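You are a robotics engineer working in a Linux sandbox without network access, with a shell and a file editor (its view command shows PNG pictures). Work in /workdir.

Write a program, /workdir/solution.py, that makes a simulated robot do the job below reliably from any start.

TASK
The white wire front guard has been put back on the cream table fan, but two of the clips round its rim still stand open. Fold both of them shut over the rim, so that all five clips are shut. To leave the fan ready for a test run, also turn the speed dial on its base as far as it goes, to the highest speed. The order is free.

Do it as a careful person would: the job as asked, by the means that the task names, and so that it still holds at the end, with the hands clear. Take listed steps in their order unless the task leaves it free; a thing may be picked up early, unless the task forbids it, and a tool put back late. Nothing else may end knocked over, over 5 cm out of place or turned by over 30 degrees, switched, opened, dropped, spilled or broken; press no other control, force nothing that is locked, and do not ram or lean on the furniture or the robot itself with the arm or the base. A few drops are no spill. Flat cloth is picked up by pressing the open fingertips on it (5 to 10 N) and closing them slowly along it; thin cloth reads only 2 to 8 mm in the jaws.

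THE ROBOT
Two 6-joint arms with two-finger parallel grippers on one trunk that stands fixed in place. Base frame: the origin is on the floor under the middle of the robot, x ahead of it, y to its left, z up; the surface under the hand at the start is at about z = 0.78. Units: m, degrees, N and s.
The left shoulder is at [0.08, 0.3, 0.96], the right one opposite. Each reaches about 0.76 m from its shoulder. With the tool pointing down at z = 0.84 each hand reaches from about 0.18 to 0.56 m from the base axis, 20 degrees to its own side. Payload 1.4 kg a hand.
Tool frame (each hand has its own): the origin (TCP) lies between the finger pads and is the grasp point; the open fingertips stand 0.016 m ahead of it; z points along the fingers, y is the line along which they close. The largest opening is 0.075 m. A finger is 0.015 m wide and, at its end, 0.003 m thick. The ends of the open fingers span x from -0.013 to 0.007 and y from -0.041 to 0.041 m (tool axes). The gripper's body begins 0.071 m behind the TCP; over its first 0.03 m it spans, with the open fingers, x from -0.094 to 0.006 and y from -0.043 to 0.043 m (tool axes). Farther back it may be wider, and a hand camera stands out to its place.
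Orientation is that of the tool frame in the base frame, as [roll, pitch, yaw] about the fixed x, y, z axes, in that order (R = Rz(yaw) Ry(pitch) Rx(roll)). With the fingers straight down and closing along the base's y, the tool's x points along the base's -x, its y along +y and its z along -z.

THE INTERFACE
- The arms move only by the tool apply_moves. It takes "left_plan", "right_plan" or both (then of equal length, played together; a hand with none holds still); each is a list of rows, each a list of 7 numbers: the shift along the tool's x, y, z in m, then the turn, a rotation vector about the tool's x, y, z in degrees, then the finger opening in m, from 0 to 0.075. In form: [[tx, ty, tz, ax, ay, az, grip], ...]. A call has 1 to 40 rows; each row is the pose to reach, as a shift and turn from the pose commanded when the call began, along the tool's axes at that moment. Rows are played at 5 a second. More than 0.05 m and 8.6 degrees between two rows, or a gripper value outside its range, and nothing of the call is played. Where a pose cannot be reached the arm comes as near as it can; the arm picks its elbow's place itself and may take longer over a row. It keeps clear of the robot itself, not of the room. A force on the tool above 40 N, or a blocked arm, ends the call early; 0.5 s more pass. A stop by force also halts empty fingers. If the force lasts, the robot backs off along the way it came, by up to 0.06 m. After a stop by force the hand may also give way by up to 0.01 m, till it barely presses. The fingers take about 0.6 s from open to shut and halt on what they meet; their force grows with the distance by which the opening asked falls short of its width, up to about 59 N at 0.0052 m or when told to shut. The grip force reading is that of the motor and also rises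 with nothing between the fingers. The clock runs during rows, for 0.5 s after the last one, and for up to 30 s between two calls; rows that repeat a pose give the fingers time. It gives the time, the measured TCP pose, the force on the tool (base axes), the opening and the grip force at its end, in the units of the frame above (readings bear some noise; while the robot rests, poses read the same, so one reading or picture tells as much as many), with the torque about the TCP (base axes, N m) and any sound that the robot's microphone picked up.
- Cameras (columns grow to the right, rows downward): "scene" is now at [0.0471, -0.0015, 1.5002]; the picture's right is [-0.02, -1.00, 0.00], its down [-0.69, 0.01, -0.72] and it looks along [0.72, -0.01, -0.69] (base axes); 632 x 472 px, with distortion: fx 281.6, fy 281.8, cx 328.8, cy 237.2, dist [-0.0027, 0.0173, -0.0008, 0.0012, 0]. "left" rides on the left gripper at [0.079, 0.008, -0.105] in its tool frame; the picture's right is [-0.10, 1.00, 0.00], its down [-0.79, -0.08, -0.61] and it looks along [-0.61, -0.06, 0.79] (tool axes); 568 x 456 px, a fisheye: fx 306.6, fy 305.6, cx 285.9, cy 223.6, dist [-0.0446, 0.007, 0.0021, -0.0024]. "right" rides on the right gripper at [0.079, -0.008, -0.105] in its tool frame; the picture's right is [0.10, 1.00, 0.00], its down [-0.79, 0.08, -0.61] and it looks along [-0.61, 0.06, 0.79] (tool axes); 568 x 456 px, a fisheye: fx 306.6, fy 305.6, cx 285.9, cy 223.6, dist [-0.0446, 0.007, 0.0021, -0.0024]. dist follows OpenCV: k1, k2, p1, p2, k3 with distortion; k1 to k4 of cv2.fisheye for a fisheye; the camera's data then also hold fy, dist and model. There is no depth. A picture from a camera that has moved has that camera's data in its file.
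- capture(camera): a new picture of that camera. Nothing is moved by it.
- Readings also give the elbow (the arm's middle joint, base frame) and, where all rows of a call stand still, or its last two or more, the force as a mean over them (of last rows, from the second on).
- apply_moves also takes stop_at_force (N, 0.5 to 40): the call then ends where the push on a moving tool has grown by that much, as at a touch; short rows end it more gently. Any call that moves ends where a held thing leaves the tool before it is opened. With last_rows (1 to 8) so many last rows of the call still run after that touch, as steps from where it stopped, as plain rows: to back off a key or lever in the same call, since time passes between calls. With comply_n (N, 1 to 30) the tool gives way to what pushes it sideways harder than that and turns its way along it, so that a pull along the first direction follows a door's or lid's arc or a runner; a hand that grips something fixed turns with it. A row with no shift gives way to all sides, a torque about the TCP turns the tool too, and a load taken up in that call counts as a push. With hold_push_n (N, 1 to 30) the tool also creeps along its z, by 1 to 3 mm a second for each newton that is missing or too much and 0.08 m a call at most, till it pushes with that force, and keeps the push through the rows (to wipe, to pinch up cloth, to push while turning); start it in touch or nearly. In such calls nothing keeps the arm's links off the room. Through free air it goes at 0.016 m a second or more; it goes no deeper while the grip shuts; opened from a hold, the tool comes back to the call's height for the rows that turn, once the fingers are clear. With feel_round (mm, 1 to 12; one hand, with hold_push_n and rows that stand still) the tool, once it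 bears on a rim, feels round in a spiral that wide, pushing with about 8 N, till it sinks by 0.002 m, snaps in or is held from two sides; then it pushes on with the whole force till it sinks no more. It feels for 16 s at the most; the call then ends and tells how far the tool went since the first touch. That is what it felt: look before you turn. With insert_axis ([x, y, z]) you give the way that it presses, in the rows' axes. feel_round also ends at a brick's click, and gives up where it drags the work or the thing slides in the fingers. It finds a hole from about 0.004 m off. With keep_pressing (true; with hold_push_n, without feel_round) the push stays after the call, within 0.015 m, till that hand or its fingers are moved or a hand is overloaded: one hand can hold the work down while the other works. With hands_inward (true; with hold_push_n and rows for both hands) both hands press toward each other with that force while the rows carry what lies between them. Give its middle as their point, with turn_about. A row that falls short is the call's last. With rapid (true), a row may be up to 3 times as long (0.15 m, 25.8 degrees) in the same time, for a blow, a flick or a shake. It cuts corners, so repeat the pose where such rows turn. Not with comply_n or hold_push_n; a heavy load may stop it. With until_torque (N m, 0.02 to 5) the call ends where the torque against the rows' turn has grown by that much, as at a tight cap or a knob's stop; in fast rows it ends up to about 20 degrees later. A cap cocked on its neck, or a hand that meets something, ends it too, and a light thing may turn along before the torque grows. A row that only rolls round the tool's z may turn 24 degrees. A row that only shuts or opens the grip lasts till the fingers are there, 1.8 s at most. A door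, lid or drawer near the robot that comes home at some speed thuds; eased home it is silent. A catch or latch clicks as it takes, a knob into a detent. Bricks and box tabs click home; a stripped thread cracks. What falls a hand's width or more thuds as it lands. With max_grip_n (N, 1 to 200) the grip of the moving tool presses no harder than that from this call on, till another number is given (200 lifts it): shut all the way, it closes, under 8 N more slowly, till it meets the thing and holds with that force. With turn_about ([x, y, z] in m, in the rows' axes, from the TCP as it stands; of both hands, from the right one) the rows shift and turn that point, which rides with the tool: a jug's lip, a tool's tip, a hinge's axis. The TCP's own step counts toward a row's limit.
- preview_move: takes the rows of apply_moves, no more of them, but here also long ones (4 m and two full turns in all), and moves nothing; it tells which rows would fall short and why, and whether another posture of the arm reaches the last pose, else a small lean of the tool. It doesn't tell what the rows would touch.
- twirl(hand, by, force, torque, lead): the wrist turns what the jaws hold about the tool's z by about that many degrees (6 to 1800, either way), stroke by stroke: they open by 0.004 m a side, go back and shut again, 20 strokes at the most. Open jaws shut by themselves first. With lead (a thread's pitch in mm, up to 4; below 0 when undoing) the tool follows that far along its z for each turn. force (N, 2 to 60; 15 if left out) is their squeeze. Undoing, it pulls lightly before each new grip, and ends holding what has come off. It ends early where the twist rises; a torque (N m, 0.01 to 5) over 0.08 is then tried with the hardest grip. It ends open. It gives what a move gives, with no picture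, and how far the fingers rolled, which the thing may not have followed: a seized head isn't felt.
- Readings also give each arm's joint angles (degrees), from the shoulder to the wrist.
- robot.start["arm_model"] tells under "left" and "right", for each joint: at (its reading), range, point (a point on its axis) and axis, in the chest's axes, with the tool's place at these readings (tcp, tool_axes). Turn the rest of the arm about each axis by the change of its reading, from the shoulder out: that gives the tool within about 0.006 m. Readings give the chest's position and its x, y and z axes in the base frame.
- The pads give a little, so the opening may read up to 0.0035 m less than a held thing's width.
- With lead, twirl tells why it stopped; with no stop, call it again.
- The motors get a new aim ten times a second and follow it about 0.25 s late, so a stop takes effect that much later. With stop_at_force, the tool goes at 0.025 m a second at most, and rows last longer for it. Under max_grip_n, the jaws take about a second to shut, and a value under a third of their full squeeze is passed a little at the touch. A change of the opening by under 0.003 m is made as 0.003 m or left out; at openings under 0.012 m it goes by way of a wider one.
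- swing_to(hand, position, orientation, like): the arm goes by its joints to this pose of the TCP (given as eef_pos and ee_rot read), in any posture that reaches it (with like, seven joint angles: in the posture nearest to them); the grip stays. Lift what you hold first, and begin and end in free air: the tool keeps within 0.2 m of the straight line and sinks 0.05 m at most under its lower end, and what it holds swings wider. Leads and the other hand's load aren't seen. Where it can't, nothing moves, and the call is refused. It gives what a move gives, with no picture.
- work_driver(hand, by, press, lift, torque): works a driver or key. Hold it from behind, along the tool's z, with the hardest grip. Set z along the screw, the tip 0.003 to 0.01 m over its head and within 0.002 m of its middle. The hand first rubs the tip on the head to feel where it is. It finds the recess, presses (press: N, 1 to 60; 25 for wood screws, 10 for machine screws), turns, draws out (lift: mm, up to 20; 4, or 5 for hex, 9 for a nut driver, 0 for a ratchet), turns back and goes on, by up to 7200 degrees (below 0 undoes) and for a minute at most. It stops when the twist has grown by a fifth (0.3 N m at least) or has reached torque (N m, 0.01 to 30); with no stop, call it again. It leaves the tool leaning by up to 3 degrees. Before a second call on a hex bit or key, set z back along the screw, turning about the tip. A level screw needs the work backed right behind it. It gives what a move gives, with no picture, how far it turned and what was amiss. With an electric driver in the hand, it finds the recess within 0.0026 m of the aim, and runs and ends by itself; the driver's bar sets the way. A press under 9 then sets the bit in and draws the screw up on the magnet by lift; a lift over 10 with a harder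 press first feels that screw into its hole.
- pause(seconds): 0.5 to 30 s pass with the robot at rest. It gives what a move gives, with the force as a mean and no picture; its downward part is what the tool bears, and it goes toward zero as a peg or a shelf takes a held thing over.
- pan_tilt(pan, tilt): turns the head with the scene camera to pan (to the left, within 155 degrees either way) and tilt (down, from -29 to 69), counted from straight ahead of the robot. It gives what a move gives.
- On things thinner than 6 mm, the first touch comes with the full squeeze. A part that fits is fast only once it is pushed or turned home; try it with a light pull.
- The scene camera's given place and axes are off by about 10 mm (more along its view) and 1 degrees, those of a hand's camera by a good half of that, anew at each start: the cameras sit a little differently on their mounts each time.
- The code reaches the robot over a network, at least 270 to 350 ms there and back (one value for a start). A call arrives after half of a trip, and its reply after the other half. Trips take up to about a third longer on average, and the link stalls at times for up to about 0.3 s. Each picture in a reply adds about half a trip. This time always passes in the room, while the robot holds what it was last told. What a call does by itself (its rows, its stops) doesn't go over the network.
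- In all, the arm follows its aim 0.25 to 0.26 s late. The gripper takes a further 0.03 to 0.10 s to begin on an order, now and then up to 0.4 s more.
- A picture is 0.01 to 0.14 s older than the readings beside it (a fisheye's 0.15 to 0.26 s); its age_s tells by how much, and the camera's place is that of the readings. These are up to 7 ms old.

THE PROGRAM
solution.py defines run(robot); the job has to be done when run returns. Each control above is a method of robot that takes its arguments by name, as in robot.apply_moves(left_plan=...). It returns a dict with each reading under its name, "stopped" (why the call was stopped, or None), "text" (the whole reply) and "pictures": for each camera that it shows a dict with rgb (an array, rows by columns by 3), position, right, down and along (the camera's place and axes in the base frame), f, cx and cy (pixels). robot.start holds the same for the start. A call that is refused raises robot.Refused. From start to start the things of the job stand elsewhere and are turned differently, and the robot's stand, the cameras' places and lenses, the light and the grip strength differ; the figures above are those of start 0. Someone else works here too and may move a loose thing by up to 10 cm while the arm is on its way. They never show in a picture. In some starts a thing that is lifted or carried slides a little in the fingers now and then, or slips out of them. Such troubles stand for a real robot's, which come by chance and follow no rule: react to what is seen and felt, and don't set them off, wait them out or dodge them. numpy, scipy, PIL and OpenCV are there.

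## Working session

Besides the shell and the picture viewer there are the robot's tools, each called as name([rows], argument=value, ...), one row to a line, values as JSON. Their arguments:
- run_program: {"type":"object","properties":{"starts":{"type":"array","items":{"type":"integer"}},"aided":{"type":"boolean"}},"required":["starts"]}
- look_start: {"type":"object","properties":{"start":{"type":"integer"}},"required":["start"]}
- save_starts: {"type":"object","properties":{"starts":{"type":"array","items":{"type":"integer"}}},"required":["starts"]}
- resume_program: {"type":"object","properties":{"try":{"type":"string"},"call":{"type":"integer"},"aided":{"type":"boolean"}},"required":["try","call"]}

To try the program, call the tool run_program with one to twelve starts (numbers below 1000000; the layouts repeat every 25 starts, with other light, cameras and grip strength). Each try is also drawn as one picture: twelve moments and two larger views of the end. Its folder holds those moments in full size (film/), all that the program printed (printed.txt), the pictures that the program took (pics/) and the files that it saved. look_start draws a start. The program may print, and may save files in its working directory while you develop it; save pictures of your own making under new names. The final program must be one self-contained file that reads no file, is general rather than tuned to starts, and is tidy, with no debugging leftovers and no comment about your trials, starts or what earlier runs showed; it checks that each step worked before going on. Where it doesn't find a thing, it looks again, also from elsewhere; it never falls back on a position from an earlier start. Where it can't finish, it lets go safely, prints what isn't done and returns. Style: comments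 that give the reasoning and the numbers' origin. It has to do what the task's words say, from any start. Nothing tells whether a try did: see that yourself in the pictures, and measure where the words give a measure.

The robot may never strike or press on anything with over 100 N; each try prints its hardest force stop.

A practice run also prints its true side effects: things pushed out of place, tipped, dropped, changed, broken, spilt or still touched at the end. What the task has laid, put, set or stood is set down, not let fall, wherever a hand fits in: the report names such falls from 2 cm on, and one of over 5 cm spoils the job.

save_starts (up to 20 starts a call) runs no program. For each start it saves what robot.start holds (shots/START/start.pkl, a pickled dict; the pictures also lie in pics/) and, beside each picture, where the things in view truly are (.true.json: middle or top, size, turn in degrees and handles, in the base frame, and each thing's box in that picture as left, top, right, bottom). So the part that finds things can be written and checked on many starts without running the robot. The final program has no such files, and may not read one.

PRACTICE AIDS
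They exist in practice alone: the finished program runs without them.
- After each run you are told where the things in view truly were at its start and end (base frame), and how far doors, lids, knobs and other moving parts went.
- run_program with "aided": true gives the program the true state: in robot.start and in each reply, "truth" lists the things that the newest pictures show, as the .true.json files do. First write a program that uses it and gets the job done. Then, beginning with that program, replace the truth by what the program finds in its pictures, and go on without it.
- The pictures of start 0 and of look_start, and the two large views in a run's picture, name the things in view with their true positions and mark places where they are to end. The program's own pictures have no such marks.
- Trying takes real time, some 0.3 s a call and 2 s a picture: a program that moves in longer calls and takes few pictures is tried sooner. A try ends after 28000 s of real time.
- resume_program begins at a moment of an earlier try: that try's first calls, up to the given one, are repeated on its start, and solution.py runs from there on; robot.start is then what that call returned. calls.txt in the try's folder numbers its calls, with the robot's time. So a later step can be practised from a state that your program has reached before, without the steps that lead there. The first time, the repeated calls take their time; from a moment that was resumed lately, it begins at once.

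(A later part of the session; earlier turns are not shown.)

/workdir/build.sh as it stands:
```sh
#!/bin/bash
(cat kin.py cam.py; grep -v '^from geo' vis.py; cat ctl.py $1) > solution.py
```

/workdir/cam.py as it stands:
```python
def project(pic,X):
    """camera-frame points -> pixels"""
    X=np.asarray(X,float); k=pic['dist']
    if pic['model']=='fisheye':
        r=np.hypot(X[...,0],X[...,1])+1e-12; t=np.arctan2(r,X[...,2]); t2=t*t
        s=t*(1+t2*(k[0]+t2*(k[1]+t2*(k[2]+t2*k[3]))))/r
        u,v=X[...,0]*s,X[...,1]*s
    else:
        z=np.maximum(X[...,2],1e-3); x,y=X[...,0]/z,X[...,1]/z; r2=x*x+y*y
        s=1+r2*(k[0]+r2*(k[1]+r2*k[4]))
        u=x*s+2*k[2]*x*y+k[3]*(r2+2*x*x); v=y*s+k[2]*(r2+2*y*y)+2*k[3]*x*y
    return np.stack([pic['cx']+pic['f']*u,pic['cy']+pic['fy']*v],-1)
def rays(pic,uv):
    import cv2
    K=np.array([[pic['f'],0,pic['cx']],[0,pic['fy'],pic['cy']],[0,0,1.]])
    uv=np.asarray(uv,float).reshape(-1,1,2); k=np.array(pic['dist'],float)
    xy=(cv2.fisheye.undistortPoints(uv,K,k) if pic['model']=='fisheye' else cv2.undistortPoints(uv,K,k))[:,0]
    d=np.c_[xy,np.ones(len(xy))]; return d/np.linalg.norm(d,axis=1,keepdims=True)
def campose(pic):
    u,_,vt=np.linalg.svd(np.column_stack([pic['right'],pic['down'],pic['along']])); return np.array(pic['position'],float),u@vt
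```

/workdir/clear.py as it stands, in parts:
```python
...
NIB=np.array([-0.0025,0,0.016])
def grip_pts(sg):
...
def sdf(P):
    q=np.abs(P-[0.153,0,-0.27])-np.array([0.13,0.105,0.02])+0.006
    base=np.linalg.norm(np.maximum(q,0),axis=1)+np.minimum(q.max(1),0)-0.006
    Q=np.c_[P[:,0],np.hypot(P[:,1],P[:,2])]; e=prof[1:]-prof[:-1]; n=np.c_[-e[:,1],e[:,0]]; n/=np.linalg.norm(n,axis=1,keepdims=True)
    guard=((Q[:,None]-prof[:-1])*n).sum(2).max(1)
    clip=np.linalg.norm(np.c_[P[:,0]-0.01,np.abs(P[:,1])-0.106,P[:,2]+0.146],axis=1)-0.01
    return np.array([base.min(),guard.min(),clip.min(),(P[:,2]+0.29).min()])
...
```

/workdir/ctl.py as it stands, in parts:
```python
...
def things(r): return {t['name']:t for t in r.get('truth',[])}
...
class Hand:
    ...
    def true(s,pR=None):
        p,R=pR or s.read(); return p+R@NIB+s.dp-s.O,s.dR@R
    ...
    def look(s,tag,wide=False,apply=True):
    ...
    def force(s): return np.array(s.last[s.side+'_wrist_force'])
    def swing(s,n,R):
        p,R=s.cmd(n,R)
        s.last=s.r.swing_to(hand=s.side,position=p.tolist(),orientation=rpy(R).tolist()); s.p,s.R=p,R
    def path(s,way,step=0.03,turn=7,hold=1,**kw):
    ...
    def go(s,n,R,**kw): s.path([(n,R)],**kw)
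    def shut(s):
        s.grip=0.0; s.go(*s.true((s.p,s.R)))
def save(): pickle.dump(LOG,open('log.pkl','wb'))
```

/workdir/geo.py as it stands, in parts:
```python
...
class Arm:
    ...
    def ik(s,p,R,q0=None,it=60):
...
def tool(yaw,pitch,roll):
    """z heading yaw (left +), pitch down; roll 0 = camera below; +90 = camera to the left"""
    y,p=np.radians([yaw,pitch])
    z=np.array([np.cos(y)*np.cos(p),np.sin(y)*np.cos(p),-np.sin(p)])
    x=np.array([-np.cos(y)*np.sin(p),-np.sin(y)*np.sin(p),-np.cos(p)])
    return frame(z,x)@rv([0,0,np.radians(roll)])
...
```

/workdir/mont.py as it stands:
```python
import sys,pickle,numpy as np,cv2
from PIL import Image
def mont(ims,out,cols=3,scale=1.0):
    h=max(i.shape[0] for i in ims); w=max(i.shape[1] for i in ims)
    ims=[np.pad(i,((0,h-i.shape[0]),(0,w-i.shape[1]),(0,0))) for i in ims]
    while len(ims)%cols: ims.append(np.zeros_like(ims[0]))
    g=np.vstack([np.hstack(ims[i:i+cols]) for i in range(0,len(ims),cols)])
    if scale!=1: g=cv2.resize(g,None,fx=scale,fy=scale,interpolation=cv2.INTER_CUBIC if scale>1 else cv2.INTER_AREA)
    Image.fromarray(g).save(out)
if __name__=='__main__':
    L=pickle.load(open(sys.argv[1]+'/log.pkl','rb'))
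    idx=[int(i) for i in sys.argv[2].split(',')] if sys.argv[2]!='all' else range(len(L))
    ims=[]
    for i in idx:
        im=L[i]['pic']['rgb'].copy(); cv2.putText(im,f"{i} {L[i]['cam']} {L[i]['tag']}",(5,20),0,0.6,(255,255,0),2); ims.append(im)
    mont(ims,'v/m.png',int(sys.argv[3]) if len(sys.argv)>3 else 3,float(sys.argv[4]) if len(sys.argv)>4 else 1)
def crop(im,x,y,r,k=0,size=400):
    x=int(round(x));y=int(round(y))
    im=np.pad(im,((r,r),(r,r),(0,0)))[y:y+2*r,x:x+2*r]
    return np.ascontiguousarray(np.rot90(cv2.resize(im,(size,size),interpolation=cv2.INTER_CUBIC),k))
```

View /workdir/v/m.png

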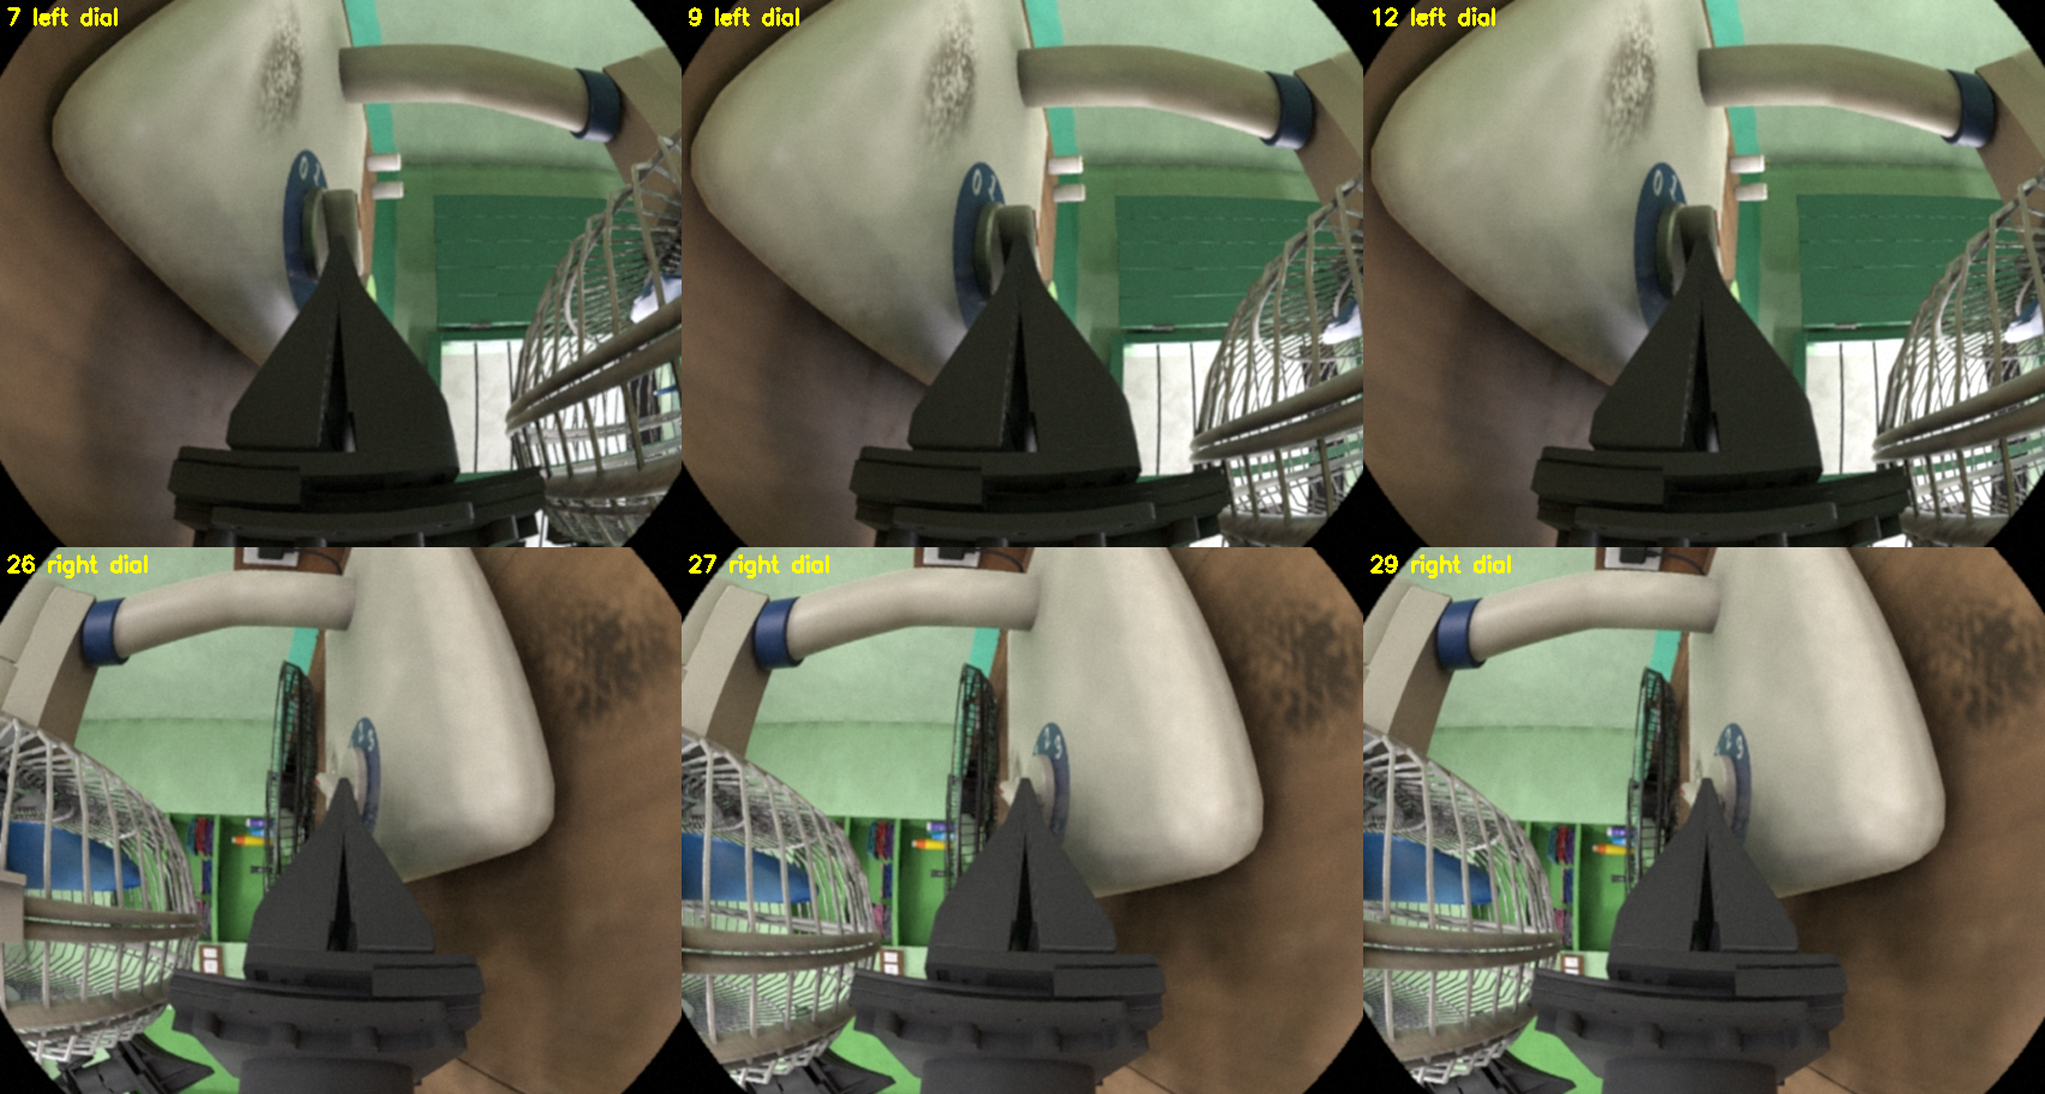

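```bash
cd /workdir && cat > e6.py <<'EOF'
D=np.array([0.073,0,-0.25])
def pol(a,r,z=0): return np.array([r*np.cos(np.radians(a)),r*np.sin(np.radians(a)),z])
def run(robot):
  try:
    O=np.array(things(robot.start)['table fan front guard']['centre'])+[0.031,0,0]
    for side,s,h,angs in (('left',1,-20,(85,70,60,50,40,30,20,10,0)),('right',-1,35,(240,225,212,200,188,176,164,152,140,130,120,110,100))):
        H=Hand(robot,side,O); H.shut()
        R=tool(h,9,s*92); z=0.0145
        def nib(a):
            t=pol(a+90,1); return D+pol(a,0.0135,z)+0.004*t+0.0065*R[:,0]*[1,1,0]
        n0=nib(60)+pol(h,-0.008) if s>0 else nib(235)
        far=n0+pol(h,-0.17,0.05); Rf=tool(h,25,s*92)
        H.swing(far,Rf); H.go(far,Rf,hold=4); H.look('dfar',True)
        H.go(n0+pol(h,-0.09,0.003),tool(h,13,s*92),hold=4); H.look('dgate')
        bias=np.array([0,0,-0.003])
        pts=[n0+pol(h,-d) for d in (0.06,0.04,0.02,0.01,0)]+[nib(a) for a in angs[1:]]
        for k,n in enumerate(pts):
            H.go(n+bias,R,step=0.01); m,Rm=H.look('dial',apply=k<4); e=H.true()[0]-n
            print('     want',((n-D)*1000).round(1),'read err',(e*1000).round(1),'seen err',((m-n)*1000).round(1),'F',H.force())
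            bias[2]=np.clip(bias[2]-0.6*e[2],-0.009,0.008)
            if np.linalg.norm(H.force())>18: break
        H.path([(n+pol(h,-0.06)+bias,R),(n0+pol(h,-0.09,0.003),tool(h,13,s*92))],step=0.01); H.look('out')
        H.go(far,Rf,hold=3); H.look('after')
        H.swing(np.array([0.38,s*0.3,0.95])-O,tool(0,60,0))
  finally: save()
EOF
./build.sh e6.py
```

```text
(no output)
```

run_program(starts=[1], aided=true)

```text
start 1: the program ran to its end; ended at 124 s after 86 calls; force stops 0; side effects: none; picture: runs/009_start1/film.png
truly, at the start (base frame, m): second table fan guard clip middle [0.586, 0.169, 1.125], turned to 100.0 degrees (shut 0.0, open 100.0); fifth table fan guard clip middle [0.586, -0.169, 1.125], turned to 100.0 degrees (shut 0.0, open 100.0); table fan speed dial middle [0.665, 0.0, 0.825], turned to 0.0 degrees (shut 0.0, open 120.0); second pedestal fan guard clip middle [0.617, 0.357, 0.84], turned to 100.0 degrees (shut 0.0, open 100.0); fourth table fan guard clip middle [0.599, -0.104, 0.927], turned to 0.0 degrees (shut 0.0, open 100.0); third table fan guard clip middle [0.599, 0.104, 0.927], turned to 0.0 degrees (shut 0.0, open 100.0); soap paste tin middle [0.766, -0.32, 0.79], turned 0.0 degrees; table fan front guard middle [0.561, 0.0, 1.07], turned -90.0 degrees; spares drawer middle [0.544, 0.037, 0.647], slid to 0.0 (shut 0.0, open 0.36); table fan rotor nut middle [0.581, 0.0, 1.07], turned -90.0 degrees; table fan guard screw middle [0.666, 0.056, 1.07], turned -90.0 degrees; table fan rotor middle [0.621, -0.015, 1.059], turned -90.0 degrees; table fan guard screw middle [0.666, 0.0, 1.014], turned -90.0 degrees; third pedestal fan guard clip middle [0.657, 0.637, 0.84], turned to 100.0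 degrees (shut 0.0, open 100.0); table fan rear guard middle [0.631, 0.0, 1.07], turned -90.0 degrees
truly, at the end (base frame, m): second table fan guard clip middle [0.587, 0.17, 1.125], turned to 100.0 degrees (shut 0.0, open 100.0); fifth table fan guard clip middle [0.586, -0.169, 1.125], turned to 100.0 degrees (shut 0.0, open 100.0); table fan speed dial middle [0.665, 0.0, 0.825], turned to 40.3 degrees (shut 0.0, open 120.0); second pedestal fan guard clip middle [0.617, 0.357, 0.84], turned to 100.0 degrees (shut 0.0, open 100.0); fourth table fan guard clip middle [0.599, -0.103, 0.927], turned to 0.0 degrees (shut 0.0, open 100.0); third table fan guard clip middle [0.599, 0.104, 0.927], turned to 0.0 degrees (shut 0.0, open 100.0); table fan front guard middle [0.561, 0.0, 1.07], turned -90.0 degrees; table fan rotor nut middle [0.582, 0.0, 1.07], turned -90.0 degrees; table fan guard screw middle [0.666, 0.056, 1.07], turned -90.0 degrees; table fan rotor middle [0.622, -0.015, 1.059], turned -90.0 degrees; table fan rear guard middle [0.631, 0.0, 1.07], turned -90.0 degrees; table fan guard screw middle [0.666, 0.0, 1.014], turned -90.0 degrees; soap paste tin middle [0.766, -0.32, 0.79], turned 0.0 degrees; spares drawer middle [0.544, 0.037, 0.647], slid to 0.0 (shut 0.0, open 0.36); table fan guard screw middle [0.666, 0.0, 1.126], turned -90.0 degrees
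truly, parts that move: second table fan guard clip turns from 0 (shut) to 100 (open) degrees: 100 at the start, 100 to 100 on the way, 100 at the end; fifth table fan guard clip turns from 0 (shut) to 100 (open) degrees: 100 at the start, 100 to 100 on the way, 100 at the end; table fan speed dial turns from 0 (shut) to 120 (open) degrees: 0 at the start, 0 to 40.4 on the way, 40.3 at the end; second pedestal fan guard clip turns from 0 (shut) to 100 (open) degrees: 100 at the start, 100 to 100 on the way, 100 at the end; fourth table fan guard clip turns from 0 (shut) to 100 (open) degrees: 0 at the start, 0 to 0 on the way, 0 at the end; third table fan guard clip turns from 0 (shut) to 100 (open) degrees: 0 at the start, 0 to 0 on the way, 0 at the end; spares drawer slides from 0 (shut) to 360 (open) mm: 0 at the start, 0 to 0 on the way, 0 at the end; third pedestal fan guard clip turns from 0 (shut) to 100 (open) degrees: 100 at the start, 100 to 100 on the way, 100 at the end
hg [-0.6 -0.9  0.7] 0.16 dial=39.7
     want [-33.5 -41.6  14.5] read err [-1.1 -1.3  3.5] seen err [-1.2 -1.4  3.8] F [-2.2 -2.2  3.1]
look 23 dial chg [ 0.2 -0.5 -0.5] 0.18 dial=39.7
     want [-17.1 -30.1  14.5] read err [ 0.3 -1.1  2.8] seen err [ 0.1 -0.9  3.1] F [-3.8 -2.9  3.6]
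look 24 dial chg [ 0.3  0.7 -0.2] 0.21 dial=39.7
     want [ -8.9 -24.4  14.5] read err [-0.2 -0.2 -0.5] seen err [-0.3  0.1  0.1] F [-5.1 -2.3  2.9]
look 25 dial chg [-0.2 -0.5  0. ] 0.21 dial=39.7
     want [ -0.7 -18.7  14.5] read err [-0.2 -1.2  0.7] seen err [-0.7 -1.4  0.9] F [-3.6 -1.9  2.9]
look 26 dial chg [-0.1 -0.3  0. ] 0.22 dial=39.7
     want [ -3.  -17.7  14.5] read err [ 1.2 -0.9  0.7] seen err [ 0.8 -0.9  1. ] F [-0.7 -1.2  2.8]
look 27 dial chg [ 0.4 -0.  -0.2] 0.21 dial=39.7
     want [ -5.6 -15.8  14.5] read err [2.3 0.3 0.8] seen err [2.3 0.1 0.6] F [ 4.1  0.8 -1.8]
look 28 dial chg [ 0.2 -0.5 -0.2] 0.21 dial=40.0
     want [ -7.6 -13.7  14.5] read err [ 2.8 -0.2 -0.1] seen err [ 2.8 -0.5  0.1] F [ 1.7 -0.4  0.7]
look 29 dial chg [ 0.2 -0.6  0.1] 0.2 dial=40.0
     want [ -9.1 -11.1  14.5] read err [ 3.9 -2.3 -0.4] seen err [ 4.  -2.7 -0. ] F [ 0.1 -1.4  0.9]
look 30 dial chg [ 0.6 -1.2 -0.1] 0.2 dial=40.1
     want [-10.   -8.3  14.5] read err [ 4.5 -4.8 -0.3] seen err [ 4.6 -5.7 -0. ] F [ 1.8 -0.6  1.3]
look 31 dial chg [ 0.7 -1.3 -0.2] 0.2 dial=40.3
     want [-10.3  -5.4  14.5] read err [ 4.5 -7.4 -0.4] seen err [ 4.8 -8.3 -0.2] F [-0.8 -2.1  2. ]
look 32 dial chg [ 0.5 -1.8 -0.1] 0.21 dial=40.3
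     want [-10.   -2.5  14.5] read err [  4.1 -10.1  -0.3] seen err [  4.4 -11.6  -0. ] F [-4.2 -3.2  3.9]
look 33 dial chg [ 1.2 -1.1 -0.3] 0.2 dial=40.4
     want [-9.2  0.3 14.5] read err [  3.6 -12.9  -0.6] seen err [  4.4 -13.7  -0.7] F [-8.8 -6.6  4.2]
look 34 dial chg [ 0.7 -1.7 -0.1] 0.2 dial=40.4
     want [-8.   2.5 14.5] read err [  3.2 -15.   -1.3] seen err [  3.5 -16.7  -0.9] F [-9.7 -6.5  4.5]
look 35 dial chg [ 0.5 -2.1 -0.1] 0.2 dial=40.4
     want [-6.5  4.4 14.5] read err [  3.6 -17.3  -2.4] seen err [  3.9 -19.2  -2. ] F [-12.1  -8.    4.1]
look 36 dial chg [ 0.3 -2.3 -0. ] 0.2 dial=40.4
     want [-4.6  6.  14.5] read err [  3.5 -19.   -2.9] seen err [  3.4 -21.2  -2.8] F [-12.7  -8.6   5. ]
look 37 dial chg [-0.2 -2.8  0. ] 0.2 dial=40.4
     want [-2.5  7.3 14.5] read err [  2.1 -20.6  -3.3] seen err [  1.6 -22.8  -2.8] F [-15.1  -9.9   5.8]
look 38 out chg [-1.3  1.6 -0.3] 0.14 dial=40.3
look 39 after chg [-0.1  0.2  1. ] 0.15 dial=40.3
```

```bash
cd /workdir && head -42 runs/009*/printed.txt; python3 mont.py runs/009_start1 9,13,17,25,28,34 3 1.2
```

```text
mount [-7.8337 -0.4094 12.0559] 0.32
look 1 dfar chg [-4.5 -1.1 10.3] 0.17 dial=0.0
look 2 dgate chg [-2.4 -0.7  0.7] 0.15 dial=0.0
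look 3 dial chg [-1.3  0.2  0.5] 0.13 dial=0.0
     want [-58.4  43.   14.5] read err [-1.8  0.7  1.7] seen err [-2.1  0.5  1.4] F [-3.2  0.6  2.9]
look 4 dial chg [-0.4  1.   0.4] 0.16 dial=0.0
     want [-39.6  36.2  14.5] read err [-0.6 -0.   2.8] seen err [-0.9  0.1  2.5] F [-3.4  1.4  2.5]
look 5 dial chg [-0.2  0.1 -0.1] 0.23 dial=0.0
     want [-20.8  29.4  14.5] read err [-0.8 -0.   1.2] seen err [-1.3 -0.2  1.6] F [-5.1  2.   2.5]
look 6 dial chg [-0.1 -0.2  0.1] 0.21 dial=0.0
     want [-11.4  25.9  14.5] read err [-0.9 -0.9  1.7] seen err [-1.3 -1.1  1.5] F [-4.3  2.3  2.6]
look 7 dial chg [ 0.1  0.3 -0.1] 0.21 dial=0.0
     want [-2.  22.5 14.5] read err [-0.5 -0.4  0.1] seen err [-0.9 -0.4 -0.1] F [-3.9  1.8  3.2]
look 8 dial chg [-0.6  0.6  0.2] 0.24 dial=0.0
     want [ 3.1 20.1 14.5] read err [ 0.3 -1.7  1.6] seen err [-0.6 -1.2  1.2] F [-2.6  1.8  3.3]
look 9 dial chg [-0.3  0.3  0.5] 0.23 dial=0.8
     want [ 5.5 19.8 14.5] read err [-0.6 -1.5 -0.2] seen err [-1.5 -1.5 -0. ] F [-9.3  3.   6.2]
look 10 dial chg [-0.2  0.1  0.2] 0.22 dial=7.0
     want [ 7.9 19.  14.5] read err [-1.6 -1.3 -0.1] seen err [-2.3 -1.5 -0.2] F [-6.9  2.5  3.1]
look 11 dial chg [ 0.1 -1.2 -0.8] 0.21 dial=23.5
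     want [10.  17.8 14.5] read err [-0.6 -1.9  0.1] seen err [-0.8 -2.9 -0.9] F [-4.3  1.6  3.1]
   >> None ['heard: click']
look 12 dial chg [-0.8  0.9  0. ] 0.24 dial=40.2
     want [11.9 16.3 14.5] read err [ 0.  -1.8 -0.4] seen err [-1.4 -1.1 -0.5] F [-5.9  2.4  2.3]
look 13 dial chg [-0.1  0.3 -0.1] 0.23 dial=39.9
     want [13.6 14.5 14.5] read err [-0.2 -0.7 -1.1] seen err [-0.8 -0.1 -1.5] F [-5.8  2.6  3.4]
look 14 dial chg [-0.5  1.2 -0.2] 0.24 dial=39.4
     want [14.9 12.4 14.5] read err [-0.4  1.6 -1.8] seen err [-1.3  2.8 -2.1] F [-6.1  3.5  3.5]
look 15 dial chg [-0.6  2.8  0.3] 0.23 dial=38.9
     want [15.8 10.1 14.5] read err [-0.7  3.1 -2.3] seen err [-1.6  6.1 -2. ] F [-8.   4.9  3.3]
look 16 out chg [ 2.6  1.8 -0.2] 0.14 dial=39.7
look 17 after chg [ 2.1 -2.2 -1.5] 0.16 dial=39.7
mount [ 2.7792  0.465  -4.8078] 0.35
look 19 dfar chg [-2.6  0.5  1.5] 0.16 dial=39.7
look 20 dgate chg [-0.  -2.   1.7] 0.14 dial=39.7
look 21 dial chg [-0.1 -1.1  1.1] 0.12 dial=39.7
     want [-49.9 -53.1  14.5] read err [-0.9 -2.7  1.2] seen err [-1.4 -2.4  1.4] F [-2.3 -2.2  3.6]
look 22 dial chg [-0.6 -0.9  0.7] 0.16 dial=39.7
     want [-33.5 -41.6  14.5] read err [-1.1 -1.3  3.5] seen err [-1.2 -1.4  3.8] F [-2.2 -2.2  3.1]
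look 23 dial chg [ 0.2 -0.5 -0.5] 0.18 dial=39.7
     want [-17.1 -30.1  14.5] read err [ 0.3 -1.1  2.8] seen err [ 0.1 -0.9  3.1] F [-3.8 -2.9  3.6]
look 24 dial chg [ 0.3  0.7 -0.2] 0.21 dial=39.7
```

View /workdir/v/m.png

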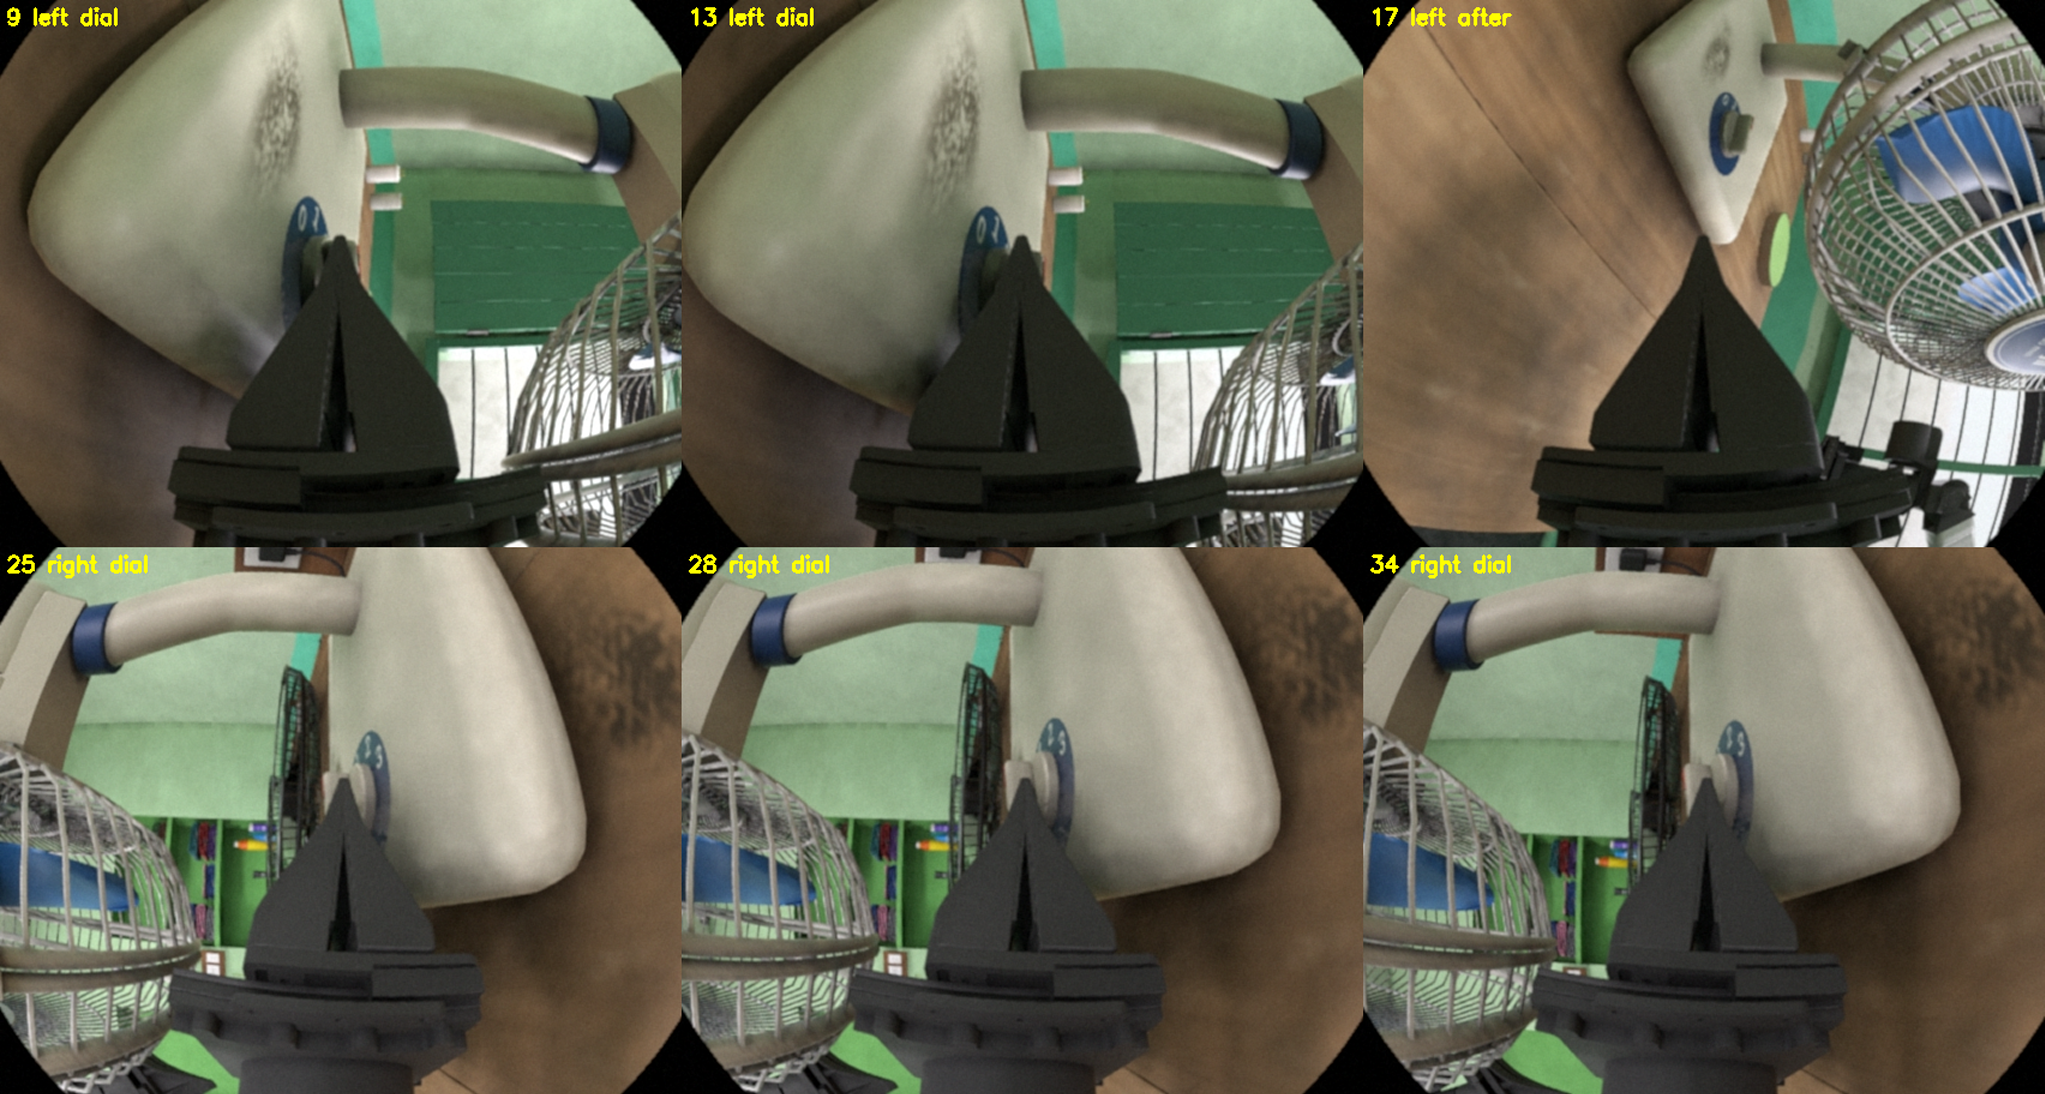

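```bash
cd /workdir && cat > clear2.py <<'EOF'
from clear import *
def corner(a,z=-0.2355):
    u=np.array([np.cos(np.radians(a)),np.sin(np.radians(a)),0]); t=np.array([-u[1],u[0],0])
    return np.array([0.073,0,z])+0.019*u+0.004*t
def test(side,a,angs,back=(0,)):
    sg=1 if side=='left' else -1; R=tool(*a); G=grip_pts(sg)@R.T; h=np.radians(a[0]); d=np.array([np.cos(h),np.sin(h),0])
    return np.min([sdf(G+corner(x)) for x in angs]+[sdf(G+corner(angs[0])-b*d) for b in back],0)
def reach(side,a,angs,backs=(0,0.09)):
    sg=1 if side=='left' else -1; R=tool(*a); worst=999
    for O in ([0.542,0.05,1.07],[0.542,-0.05,1.07],[0.642,0.05*sg,1.07],[0.642,-0.05*sg,1.07]):
        for back in backs:
            q,e=ARM[side].ik(O+corner(angs[1])-R@NIB-back*R[:,2],R)
            A=ARM[side]; worst=min(worst,-e*1000 if e>1e-3 else np.minimum(q-A.rng[:,0],A.rng[:,1]-q)[A.idx].min())
    return worst
if __name__=='__main__':
  for side,angs,hs in (('left',(60,40,25),(-70,-60,-50,-40,-30,-20,-10,0)),('left',(20,0,-10),(-80,-70,-60,-50)),('right',(200,180,150,120),(40,50,55,60,65,70,75,80))):
    for h in hs:
      for r0 in (90,-90):
        best=max(((test(side,(h,p,r),angs,(0.02,0.04,0.06)).min(),p,r) for p in range(4,32,2) for r in range(r0-35,r0+36,5)))
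        a=(h,*best[1:]); print(side,angs[0],a,test(side,a,angs,(0.02,0.04,0.06))*1000,round(reach(side,a,angs),1))
EOF
python3 clear2.py; python3 - <<'EOF'
import json,glob
for s in range(15):
    T={}
    for f in glob.glob(f'/workdir/shots/{s}/pics/*.true.json'):
        for t in json.load(open(f))['things']: T[t['name']]=t
    g=T['table fan front guard']['centre']
    print(s,g,[(n,[round(a-b,3) for a,b in zip(t['centre'],(g[0]+0.031,g[1],0))],t.get('size')) for n,t in T.items() if not 'table fan' in n and 'drawer' not in n and 'clip' not in n])
EOF
```

```text
left 60 (-70, 26, 105) [ 3.5  2.2  2.9 31.8] -122.7
left 60 (-70, 26, -90) [11.8 11.5 12.9 51.8] -68.3
left 60 (-60, 24, 110) [ 1.2  1.9  3.3 22.3] -82.1
left 60 (-60, 24, -100) [ 5.8  6.5  7.8 34.7] -38.7
left 60 (-50, 22, 115) [ 0.9  0.6  9.6 13.2] -57.0
left 60 (-50, 22, -95) [ 3.1  2.7  3.8 38.1] -14.4
left 60 (-40, 18, 110) [ 1.1  0.1 18.9 11.6] -4.4
left 60 (-40, 18, -85) [ 0.1 -0.2  6.7 38.4] 34.8
left 60 (-30, 12, 95) [ 2.8  2.3 29.9 21.8] 11.1
left 60 (-30, 14, -75) [-0.5  1.2  1.5 27.9] 23.1
left 60 (-20, 10, 95) [ 1.5  3.7 27.8 18.7] 8.5
left 60 (-20, 12, -75) [ 2.6  0.4  2.  23.8] 14.7
left 60 (-10, 8, 90) [ 2.1  4.7 39.6 23.3] 10.2
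left 60 (-10, 10, -85) [ 3.4  1.9 12.7 25.8] 8.6
left 60 (0, 8, 90) [ 2.1  4.2 33.5 23.3] -14.6
left 60 (0, 8, -90) [ 2.1  4.2 24.9 23.3] 7.3
left 20 (-80, 30, 110) [ 2.2  3.5  2.3 33.4] -321.2
left 20 (-80, 26, -85) [11.3 20.4 12.9 51.3] -103.6
left 20 (-70, 24, 105) [ 0.1  2.   2.1 28.3] -111.4
left 20 (-70, 26, -90) [11.8 12.3 14.9 51.8] -76.4
left 20 (-60, 24, 110) [ 1.1 -0.4  3.8 22.3] -78.1
left 20 (-60, 24, -90) [ 8.6  6.   6.7 48.6] -49.0
left 20 (-50, 22, 115) [ 0.6 -1.9  7.2 13.2] -54.4
left 20 (-50, 20, -90) [ 2.1  2.1  4.6 42.1] -21.4
right 200 (40, 10, 70) [ 2.4  0.1  3.1 11.8] 15.4
right 200 (40, 10, -95) [ 6.1  6.  28.5 18.7] 3.3
right 200 (50, 14, 75) [-0.4  0.3  4.8 27.9] 33.5
right 200 (50, 12, -100) [ 5.4  4.5 21.6 14.6] 7.7
right 200 (55, 16, 80) [-0.  -0.9  6.8 35. ] 29.3
right 200 (55, 12, -95) [ 3.6  5.2 18.9 21.8] 9.8
right 200 (60, 16, 70) [-1.2  0.4  4.4 24.3] -6.4
right 200 (60, 12, -85) [ 2.2  1.4 17.2 28.9] 16.2
right 200 (65, 18, 75) [ 0.6 -0.3  6.1 36.2] -23.0
right 200 (65, 18, -105) [-0.  -0.1  6.7 17.8] -60.7
right 200 (70, 18, 60) [ 0.4 -0.2  5.2 14.6] -35.5
right 200 (70, 20, -110) [ 0.9 -0.6  5.3 15.2] -114.7
right 200 (75, 20, 90) [ 2.1  1.9  8.7 42.1] -51.6
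right 200 (75, 20, -100) [ 0.9 -0.7  6.9 27.8] -112.9
right 200 (80, 20, 60) [ 3.6  4.4 10.9 19.1] -63.7
right 200 (80, 22, -105) [ 0.8  0.5  6.9 24.7] -309.8
0 [0.511, 0.0, 1.07] [('soap paste tin', [0.123, -0.32, 0.79], [0.126, 0.126, 0.02]), ('pedestal fan rotor', [0.231, 0.495, 0.812], [0.361, 0.353, 0.052]), ('pedestal fan front guard', [0.238, 0.47, 0.815], [0.477, 0.477, 0.069])]
1 [0.561, 0.0, 1.07] [('soap paste tin', [0.174, -0.32, 0.79], [0.126, 0.126, 0.02])]
2 [0.561, 0.0, 1.07] [('soap paste tin', [0.147, -0.32, 0.79], [0.126, 0.126, 0.02])]
3 [0.561, -0.05, 1.07] [('soap paste tin', [0.138, -0.32, 0.79], [0.126, 0.126, 0.02]), ('pedestal fan guard screw', [0.024, 0.712, 0.793], [0.014, 0.014, 0.018])]
4 [0.611, 0.0, 1.07] [('soap paste tin', [0.068, -0.275, 0.79], [0.126, 0.126, 0.02])]
5 [0.561, -0.05, 1.07] [('soap paste tin', [0.127, -0.32, 0.79], [0.126, 0.126, 0.02]), ('pedestal fan guard screw', [0.024, 0.712, 0.793], [0.014, 0.014, 0.018])]
6 [0.611, 0.0, 1.07] [('soap paste tin', [0.068, -0.196, 0.79], [0.126, 0.126, 0.02])]
7 [0.561, 0.0, 1.07] [('soap paste tin', [-0.1, -0.32, 0.79], [0.126, 0.126, 0.02])]
8 [0.561, 0.0, 1.07] [('soap paste tin', [-0.031, -0.32, 0.79], [0.126, 0.126, 0.02])]
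9 [0.561, 0.0, 1.07] [('soap paste tin', [0.017, -0.32, 0.79], [0.126, 0.126, 0.02])]
10 [0.611, 0.05, 1.07] [('soap paste tin', [0.026, -0.32, 0.79], [0.126, 0.126, 0.02])]
11 [0.611, 0.05, 1.07] [('soap paste tin', [0.151, -0.32, 0.79], [0.126, 0.126, 0.02])]
12 [0.611, 0.0, 1.07] []
13 [0.561, 0.0, 1.07] [('soap paste tin', [-0.118, -0.32, 0.79], [0.126, 0.126, 0.02])]
14 [0.611, 0.05, 1.07] []
```

```bash
cd /workdir && cat > e7.py <<'EOF'
D=np.array([0.073,0,-0.25])
def pol(a,r,z=0): return np.array([r*np.cos(np.radians(a)),r*np.sin(np.radians(a)),z])
def run(robot):
  try:
    O=np.array(things(robot.start)['table fan front guard']['centre'])+[0.031,0,0]
    for side,s,h,p,angs in (('left',1,-22,10,(70,62,54,46,38,30,24)),('right',-1,56,12,(208,200,192,184,176,168,160,152,144,136,128,120,112))):
        H=Hand(robot,side,O); H.shut()
        R=tool(h,p,s*91); z=0.0145
        def nib(a): return D+pol(a,0.0185,z)+pol(a+90,0.004)+pol(h+90,0.0015)
        n0=nib(60 if s>0 else 200)+pol(h,-0.008)
        far=n0+pol(h,-0.16,0.05); Rf=tool(h,25,s*91)
        H.swing(far,Rf); H.go(far,Rf,hold=4); H.look('dfar',True)
        H.go(n0+pol(h,-0.09,0.003),tool(h,14,s*91),hold=4); H.look('dgate')
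        bias=np.array([0,0,-0.003])
        pts=[n0+pol(h,-d) for d in (0.06,0.04,0.02,0.01,0)]+[nib(a) for a in angs]
        for k,n in enumerate(pts):
            H.go(n+bias,R,step=0.01); m,Rm=H.look('dial',apply=k<4); e=H.true()[0]-n
            B=np.array([pol(h,1),pol(h+90,1),[0,0,1]])
            if k>2: print('     want',(B@(n-D)*1000).round(1),'read err',(B@e*1000).round(1),'seen err',(B@(m-n)*1000).round(1),'F',(B@H.force()).round(1))
            bias[2]=np.clip(bias[2]-0.6*e[2],-0.009,0.008)
            if np.linalg.norm(H.force())>20: break
        H.path([(n+pol(h,-0.06)+bias,R),(n0+pol(h,-0.09,0.003),tool(h,14,s*91))],step=0.01); H.look('out')
        H.go(far,Rf,hold=3); H.look('after')
        H.go(n0+pol(h,-0.15,0.06),tool(h,40,s*80),hold=3); H.look('after',True)
        H.go(far,Rf,hold=1)
        H.swing(np.array([0.38,s*0.3,0.95])-O,tool(0,60,0))
  finally: save()
EOF
./build.sh e7.py
```

```text
(no output)
```

run_program(starts=[1], aided=true)

```text
start 1: the program crashed; ended at 65 s after 44 calls; force stops 0; side effects: none; picture: runs/010_start1/film.png
truly, at the start (base frame, m): second table fan guard clip middle [0.586, 0.169, 1.125], turned to 100.0 degrees (shut 0.0, open 100.0); fifth table fan guard clip middle [0.586, -0.169, 1.125], turned to 100.0 degrees (shut 0.0, open 100.0); table fan speed dial middle [0.665, 0.0, 0.825], turned to 0.0 degrees (shut 0.0, open 120.0); second pedestal fan guard clip middle [0.617, 0.357, 0.84], turned to 100.0 degrees (shut 0.0, open 100.0); fourth table fan guard clip middle [0.599, -0.104, 0.927], turned to 0.0 degrees (shut 0.0, open 100.0); third table fan guard clip middle [0.599, 0.104, 0.927], turned to 0.0 degrees (shut 0.0, open 100.0); soap paste tin middle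 [0.766, -0.32, 0.79], turned 0.0 degrees; table fan front guard middle [0.561, 0.0, 1.07], turned -90.0 degrees; spares drawer middle [0.544, 0.037, 0.647], slid to 0.0 (shut 0.0, open 0.36); table fan rotor nut middle [0.581, 0.0, 1.07], turned -90.0 degrees; table fan guard screw middle [0.666, 0.056, 1.07], turned -90.0 degrees; table fan rotor middle [0.621, -0.015, 1.059], turned -90.0 degrees; table fan guard screw middle [0.666, 0.0, 1.014], turned -90.0 degrees; third pedestal fan guard clip middle [0.657, 0.637, 0.84], turned to 100.0 degrees (shut 0.0, open 100.0); table fan rear guard middle [0.631, 0.0, 1.07], turned -90.0 degrees
truly, at the end (base frame, m): second table fan guard clip middle [0.586, 0.169, 1.125], turned to 100.0 degrees (shut 0.0, open 100.0); fifth table fan guard clip middle [0.586, -0.169, 1.125], turned to 100.0 degrees (shut 0.0, open 100.0); table fan speed dial middle [0.665, 0.0, 0.825], turned to 39.7 degrees (shut 0.0, open 120.0); second pedestal fan guard clip middle [0.617, 0.357, 0.84], turned to 100.0 degrees (shut 0.0, open 100.0); fourth table fan guard clip middle [0.599, -0.104, 0.927], turned to 0.0 degrees (shut 0.0, open 100.0); third table fan guard clip middle [0.599, 0.104, 0.927], turned to 0.0 degrees (shut 0.0, open 100.0); table fan front guard middle [0.561, 0.0, 1.07], turned -90.0 degrees; soap paste tin middle [0.766, -0.32, 0.79], turned 0.0 degrees; table fan rotor nut middle [0.581, 0.0, 1.07], turned -90.0 degrees; table fan guard screw middle [0.666, 0.056, 1.07], turned -90.0 degrees; table fan rotor middle [0.621, -0.016, 1.059], turned -90.0 degrees; table fan rear guard middle [0.631, 0.0, 1.07], turned -90.0 degrees; table fan guard screw middle [0.666, 0.0, 1.014], turned -90.0 degrees; spares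 drawer middle [0.544, 0.037, 0.647], slid to 0.0 (shut 0.0, open 0.36)
truly, parts that move: second table fan guard clip turns from 0 (shut) to 100 (open) degrees: 100 at the start, 100 to 100 on the way, 100 at the end; fifth table fan guard clip turns from 0 (shut) to 100 (open) degrees: 100 at the start, 100 to 100 on the way, 100 at the end; table fan speed dial turns from 0 (shut) to 120 (open) degrees: 0 at the start, 0 to 40.3 on the way, 39.7 at the end; second pedestal fan guard clip turns from 0 (shut) to 100 (open) degrees: 100 at the start, 100 to 100 on the way, 100 at the end; fourth table fan guard clip turns from 0 (shut) to 100 (open) degrees: 0 at the start, 0 to 0 on the way, 0 at the end; third table fan guard clip turns from 0 (shut) to 100 (open) degrees: 0 at the start, 0 to 0 on the way, 0 at the end; spares drawer slides from 0 (shut) to 360 (open) mm: 0 at the start, 0 to 0 on the way, 0 at the end; third pedestal fan guard clip turns from 0 (shut) to 100 (open) degrees: 100 at the start, 100 to 100 on the way, 100 at the end
dial=0.0
look 6 dial chg [-0.7  1.3  0.5] 0.21 dial=0.0
     want [-19.4  20.4  14.5] read err [-1.6 -0.3  2.3] seen err [-1.8 -0.5  2. ] F [-5.1  0.1  2.5]
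look 7 dial chg [ 0.1 -0.5 -0. ] 0.23 dial=0.0
     want [-9.4 20.4 14.5] read err [ 0.2 -1.9 -0.8] seen err [-0.2 -2.4 -1.2] F [-4.9 -0.4  2.4]
look 8 dial chg [ 0.5 -0.6 -0.3] 0.26 dial=0.0
     want [-4.6 19.8 14.5] read err [ 0.6 -1.8  1. ] seen err [ 0.8 -2.6  0.4] F [-5.3  0.2  2.9]
look 9 dial chg [ 0.1 -0.5  0.1] 0.26 dial=5.9
     want [-2.  20.3 14.5] read err [-0.2 -1.8  0.5] seen err [-0.4 -2.5  0.3] F [-10.7   0.9   5.4]
look 10 dial chg [ 0.1 -0.7 -0.1] 0.26 dial=19.0
     want [ 0.6 20.4 14.5] read err [-0.3 -1.9  0.6] seen err [-0.4 -2.5  0.3] F [-5.9  0.9  2.3]
   >> None ['heard: click']
look 11 dial chg [-0.9  0.4  0.2] 0.25 dial=40.2
     want [ 3.2 20.2 14.5] read err [ 0.3 -2.1 -0.4] seen err [-1.2 -2.  -0.2] F [-4.8 -0.   2.4]
look 12 dial chg [0.1 0.7 0. ] 0.26 dial=40.3
     want [ 5.8 19.5 14.5] read err [ 0.5 -1.  -1.6] seen err [-0.3 -0.9 -1.9] F [-5.9 -0.   2. ]
look 13 dial chg [-0.   0.3  0.1] 0.26 dial=40.3
     want [ 8.2 18.5 14.5] read err [-1.   0.4 -2. ] seen err [-1.5  0.7 -2.1] F [-7.8  0.5  3.6]
   >> None ['the left forearm leant on something, up to 8 N']
look 14 dial chg [0.2 0.8 0.2] 0.26 dial=40.3
     want [10.  17.6 14.5] read err [-2.3  1.  -1.7] seen err [-2.9  1.9 -1.8] F [-10.    1.2   2.5]
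   >> None ['the left forearm leant on something, up to 8 N']
look 15 out chg [ 2.8  0.1 -1.4] 0.14 dial=39.7
look 16 after chg [-0.1 -0.   0. ] 0.16 dial=39.7
look 17 after chg [ 1.  -4.2 -1.5] 0.19 dial=39.7
mount [ 2.7709  0.4143 -4.5706] 0.35
Traceback (most recent call last):
  File "solution.py", line 230, in run
    H.swing(far,Rf); H.go(far,Rf,hold=4); H.look('dfar',True)
    ~~~~~~~^^^^^^^^
  File "solution.py", line 200, in swing
    s.last=s.r.swing_to(hand=s.side,position=p.tolist(),orientation=rpy(R).tolist()); s.p,s.R=p,R
           ~~~~~~~~~~~~^^^^^^^^^^^^^^^^^^^^^^^^^^^^^^^^^^^^^^^^^^^^^^^^^^^^^^^^^^^^^
Refused: it found no way there; nothing moved
```

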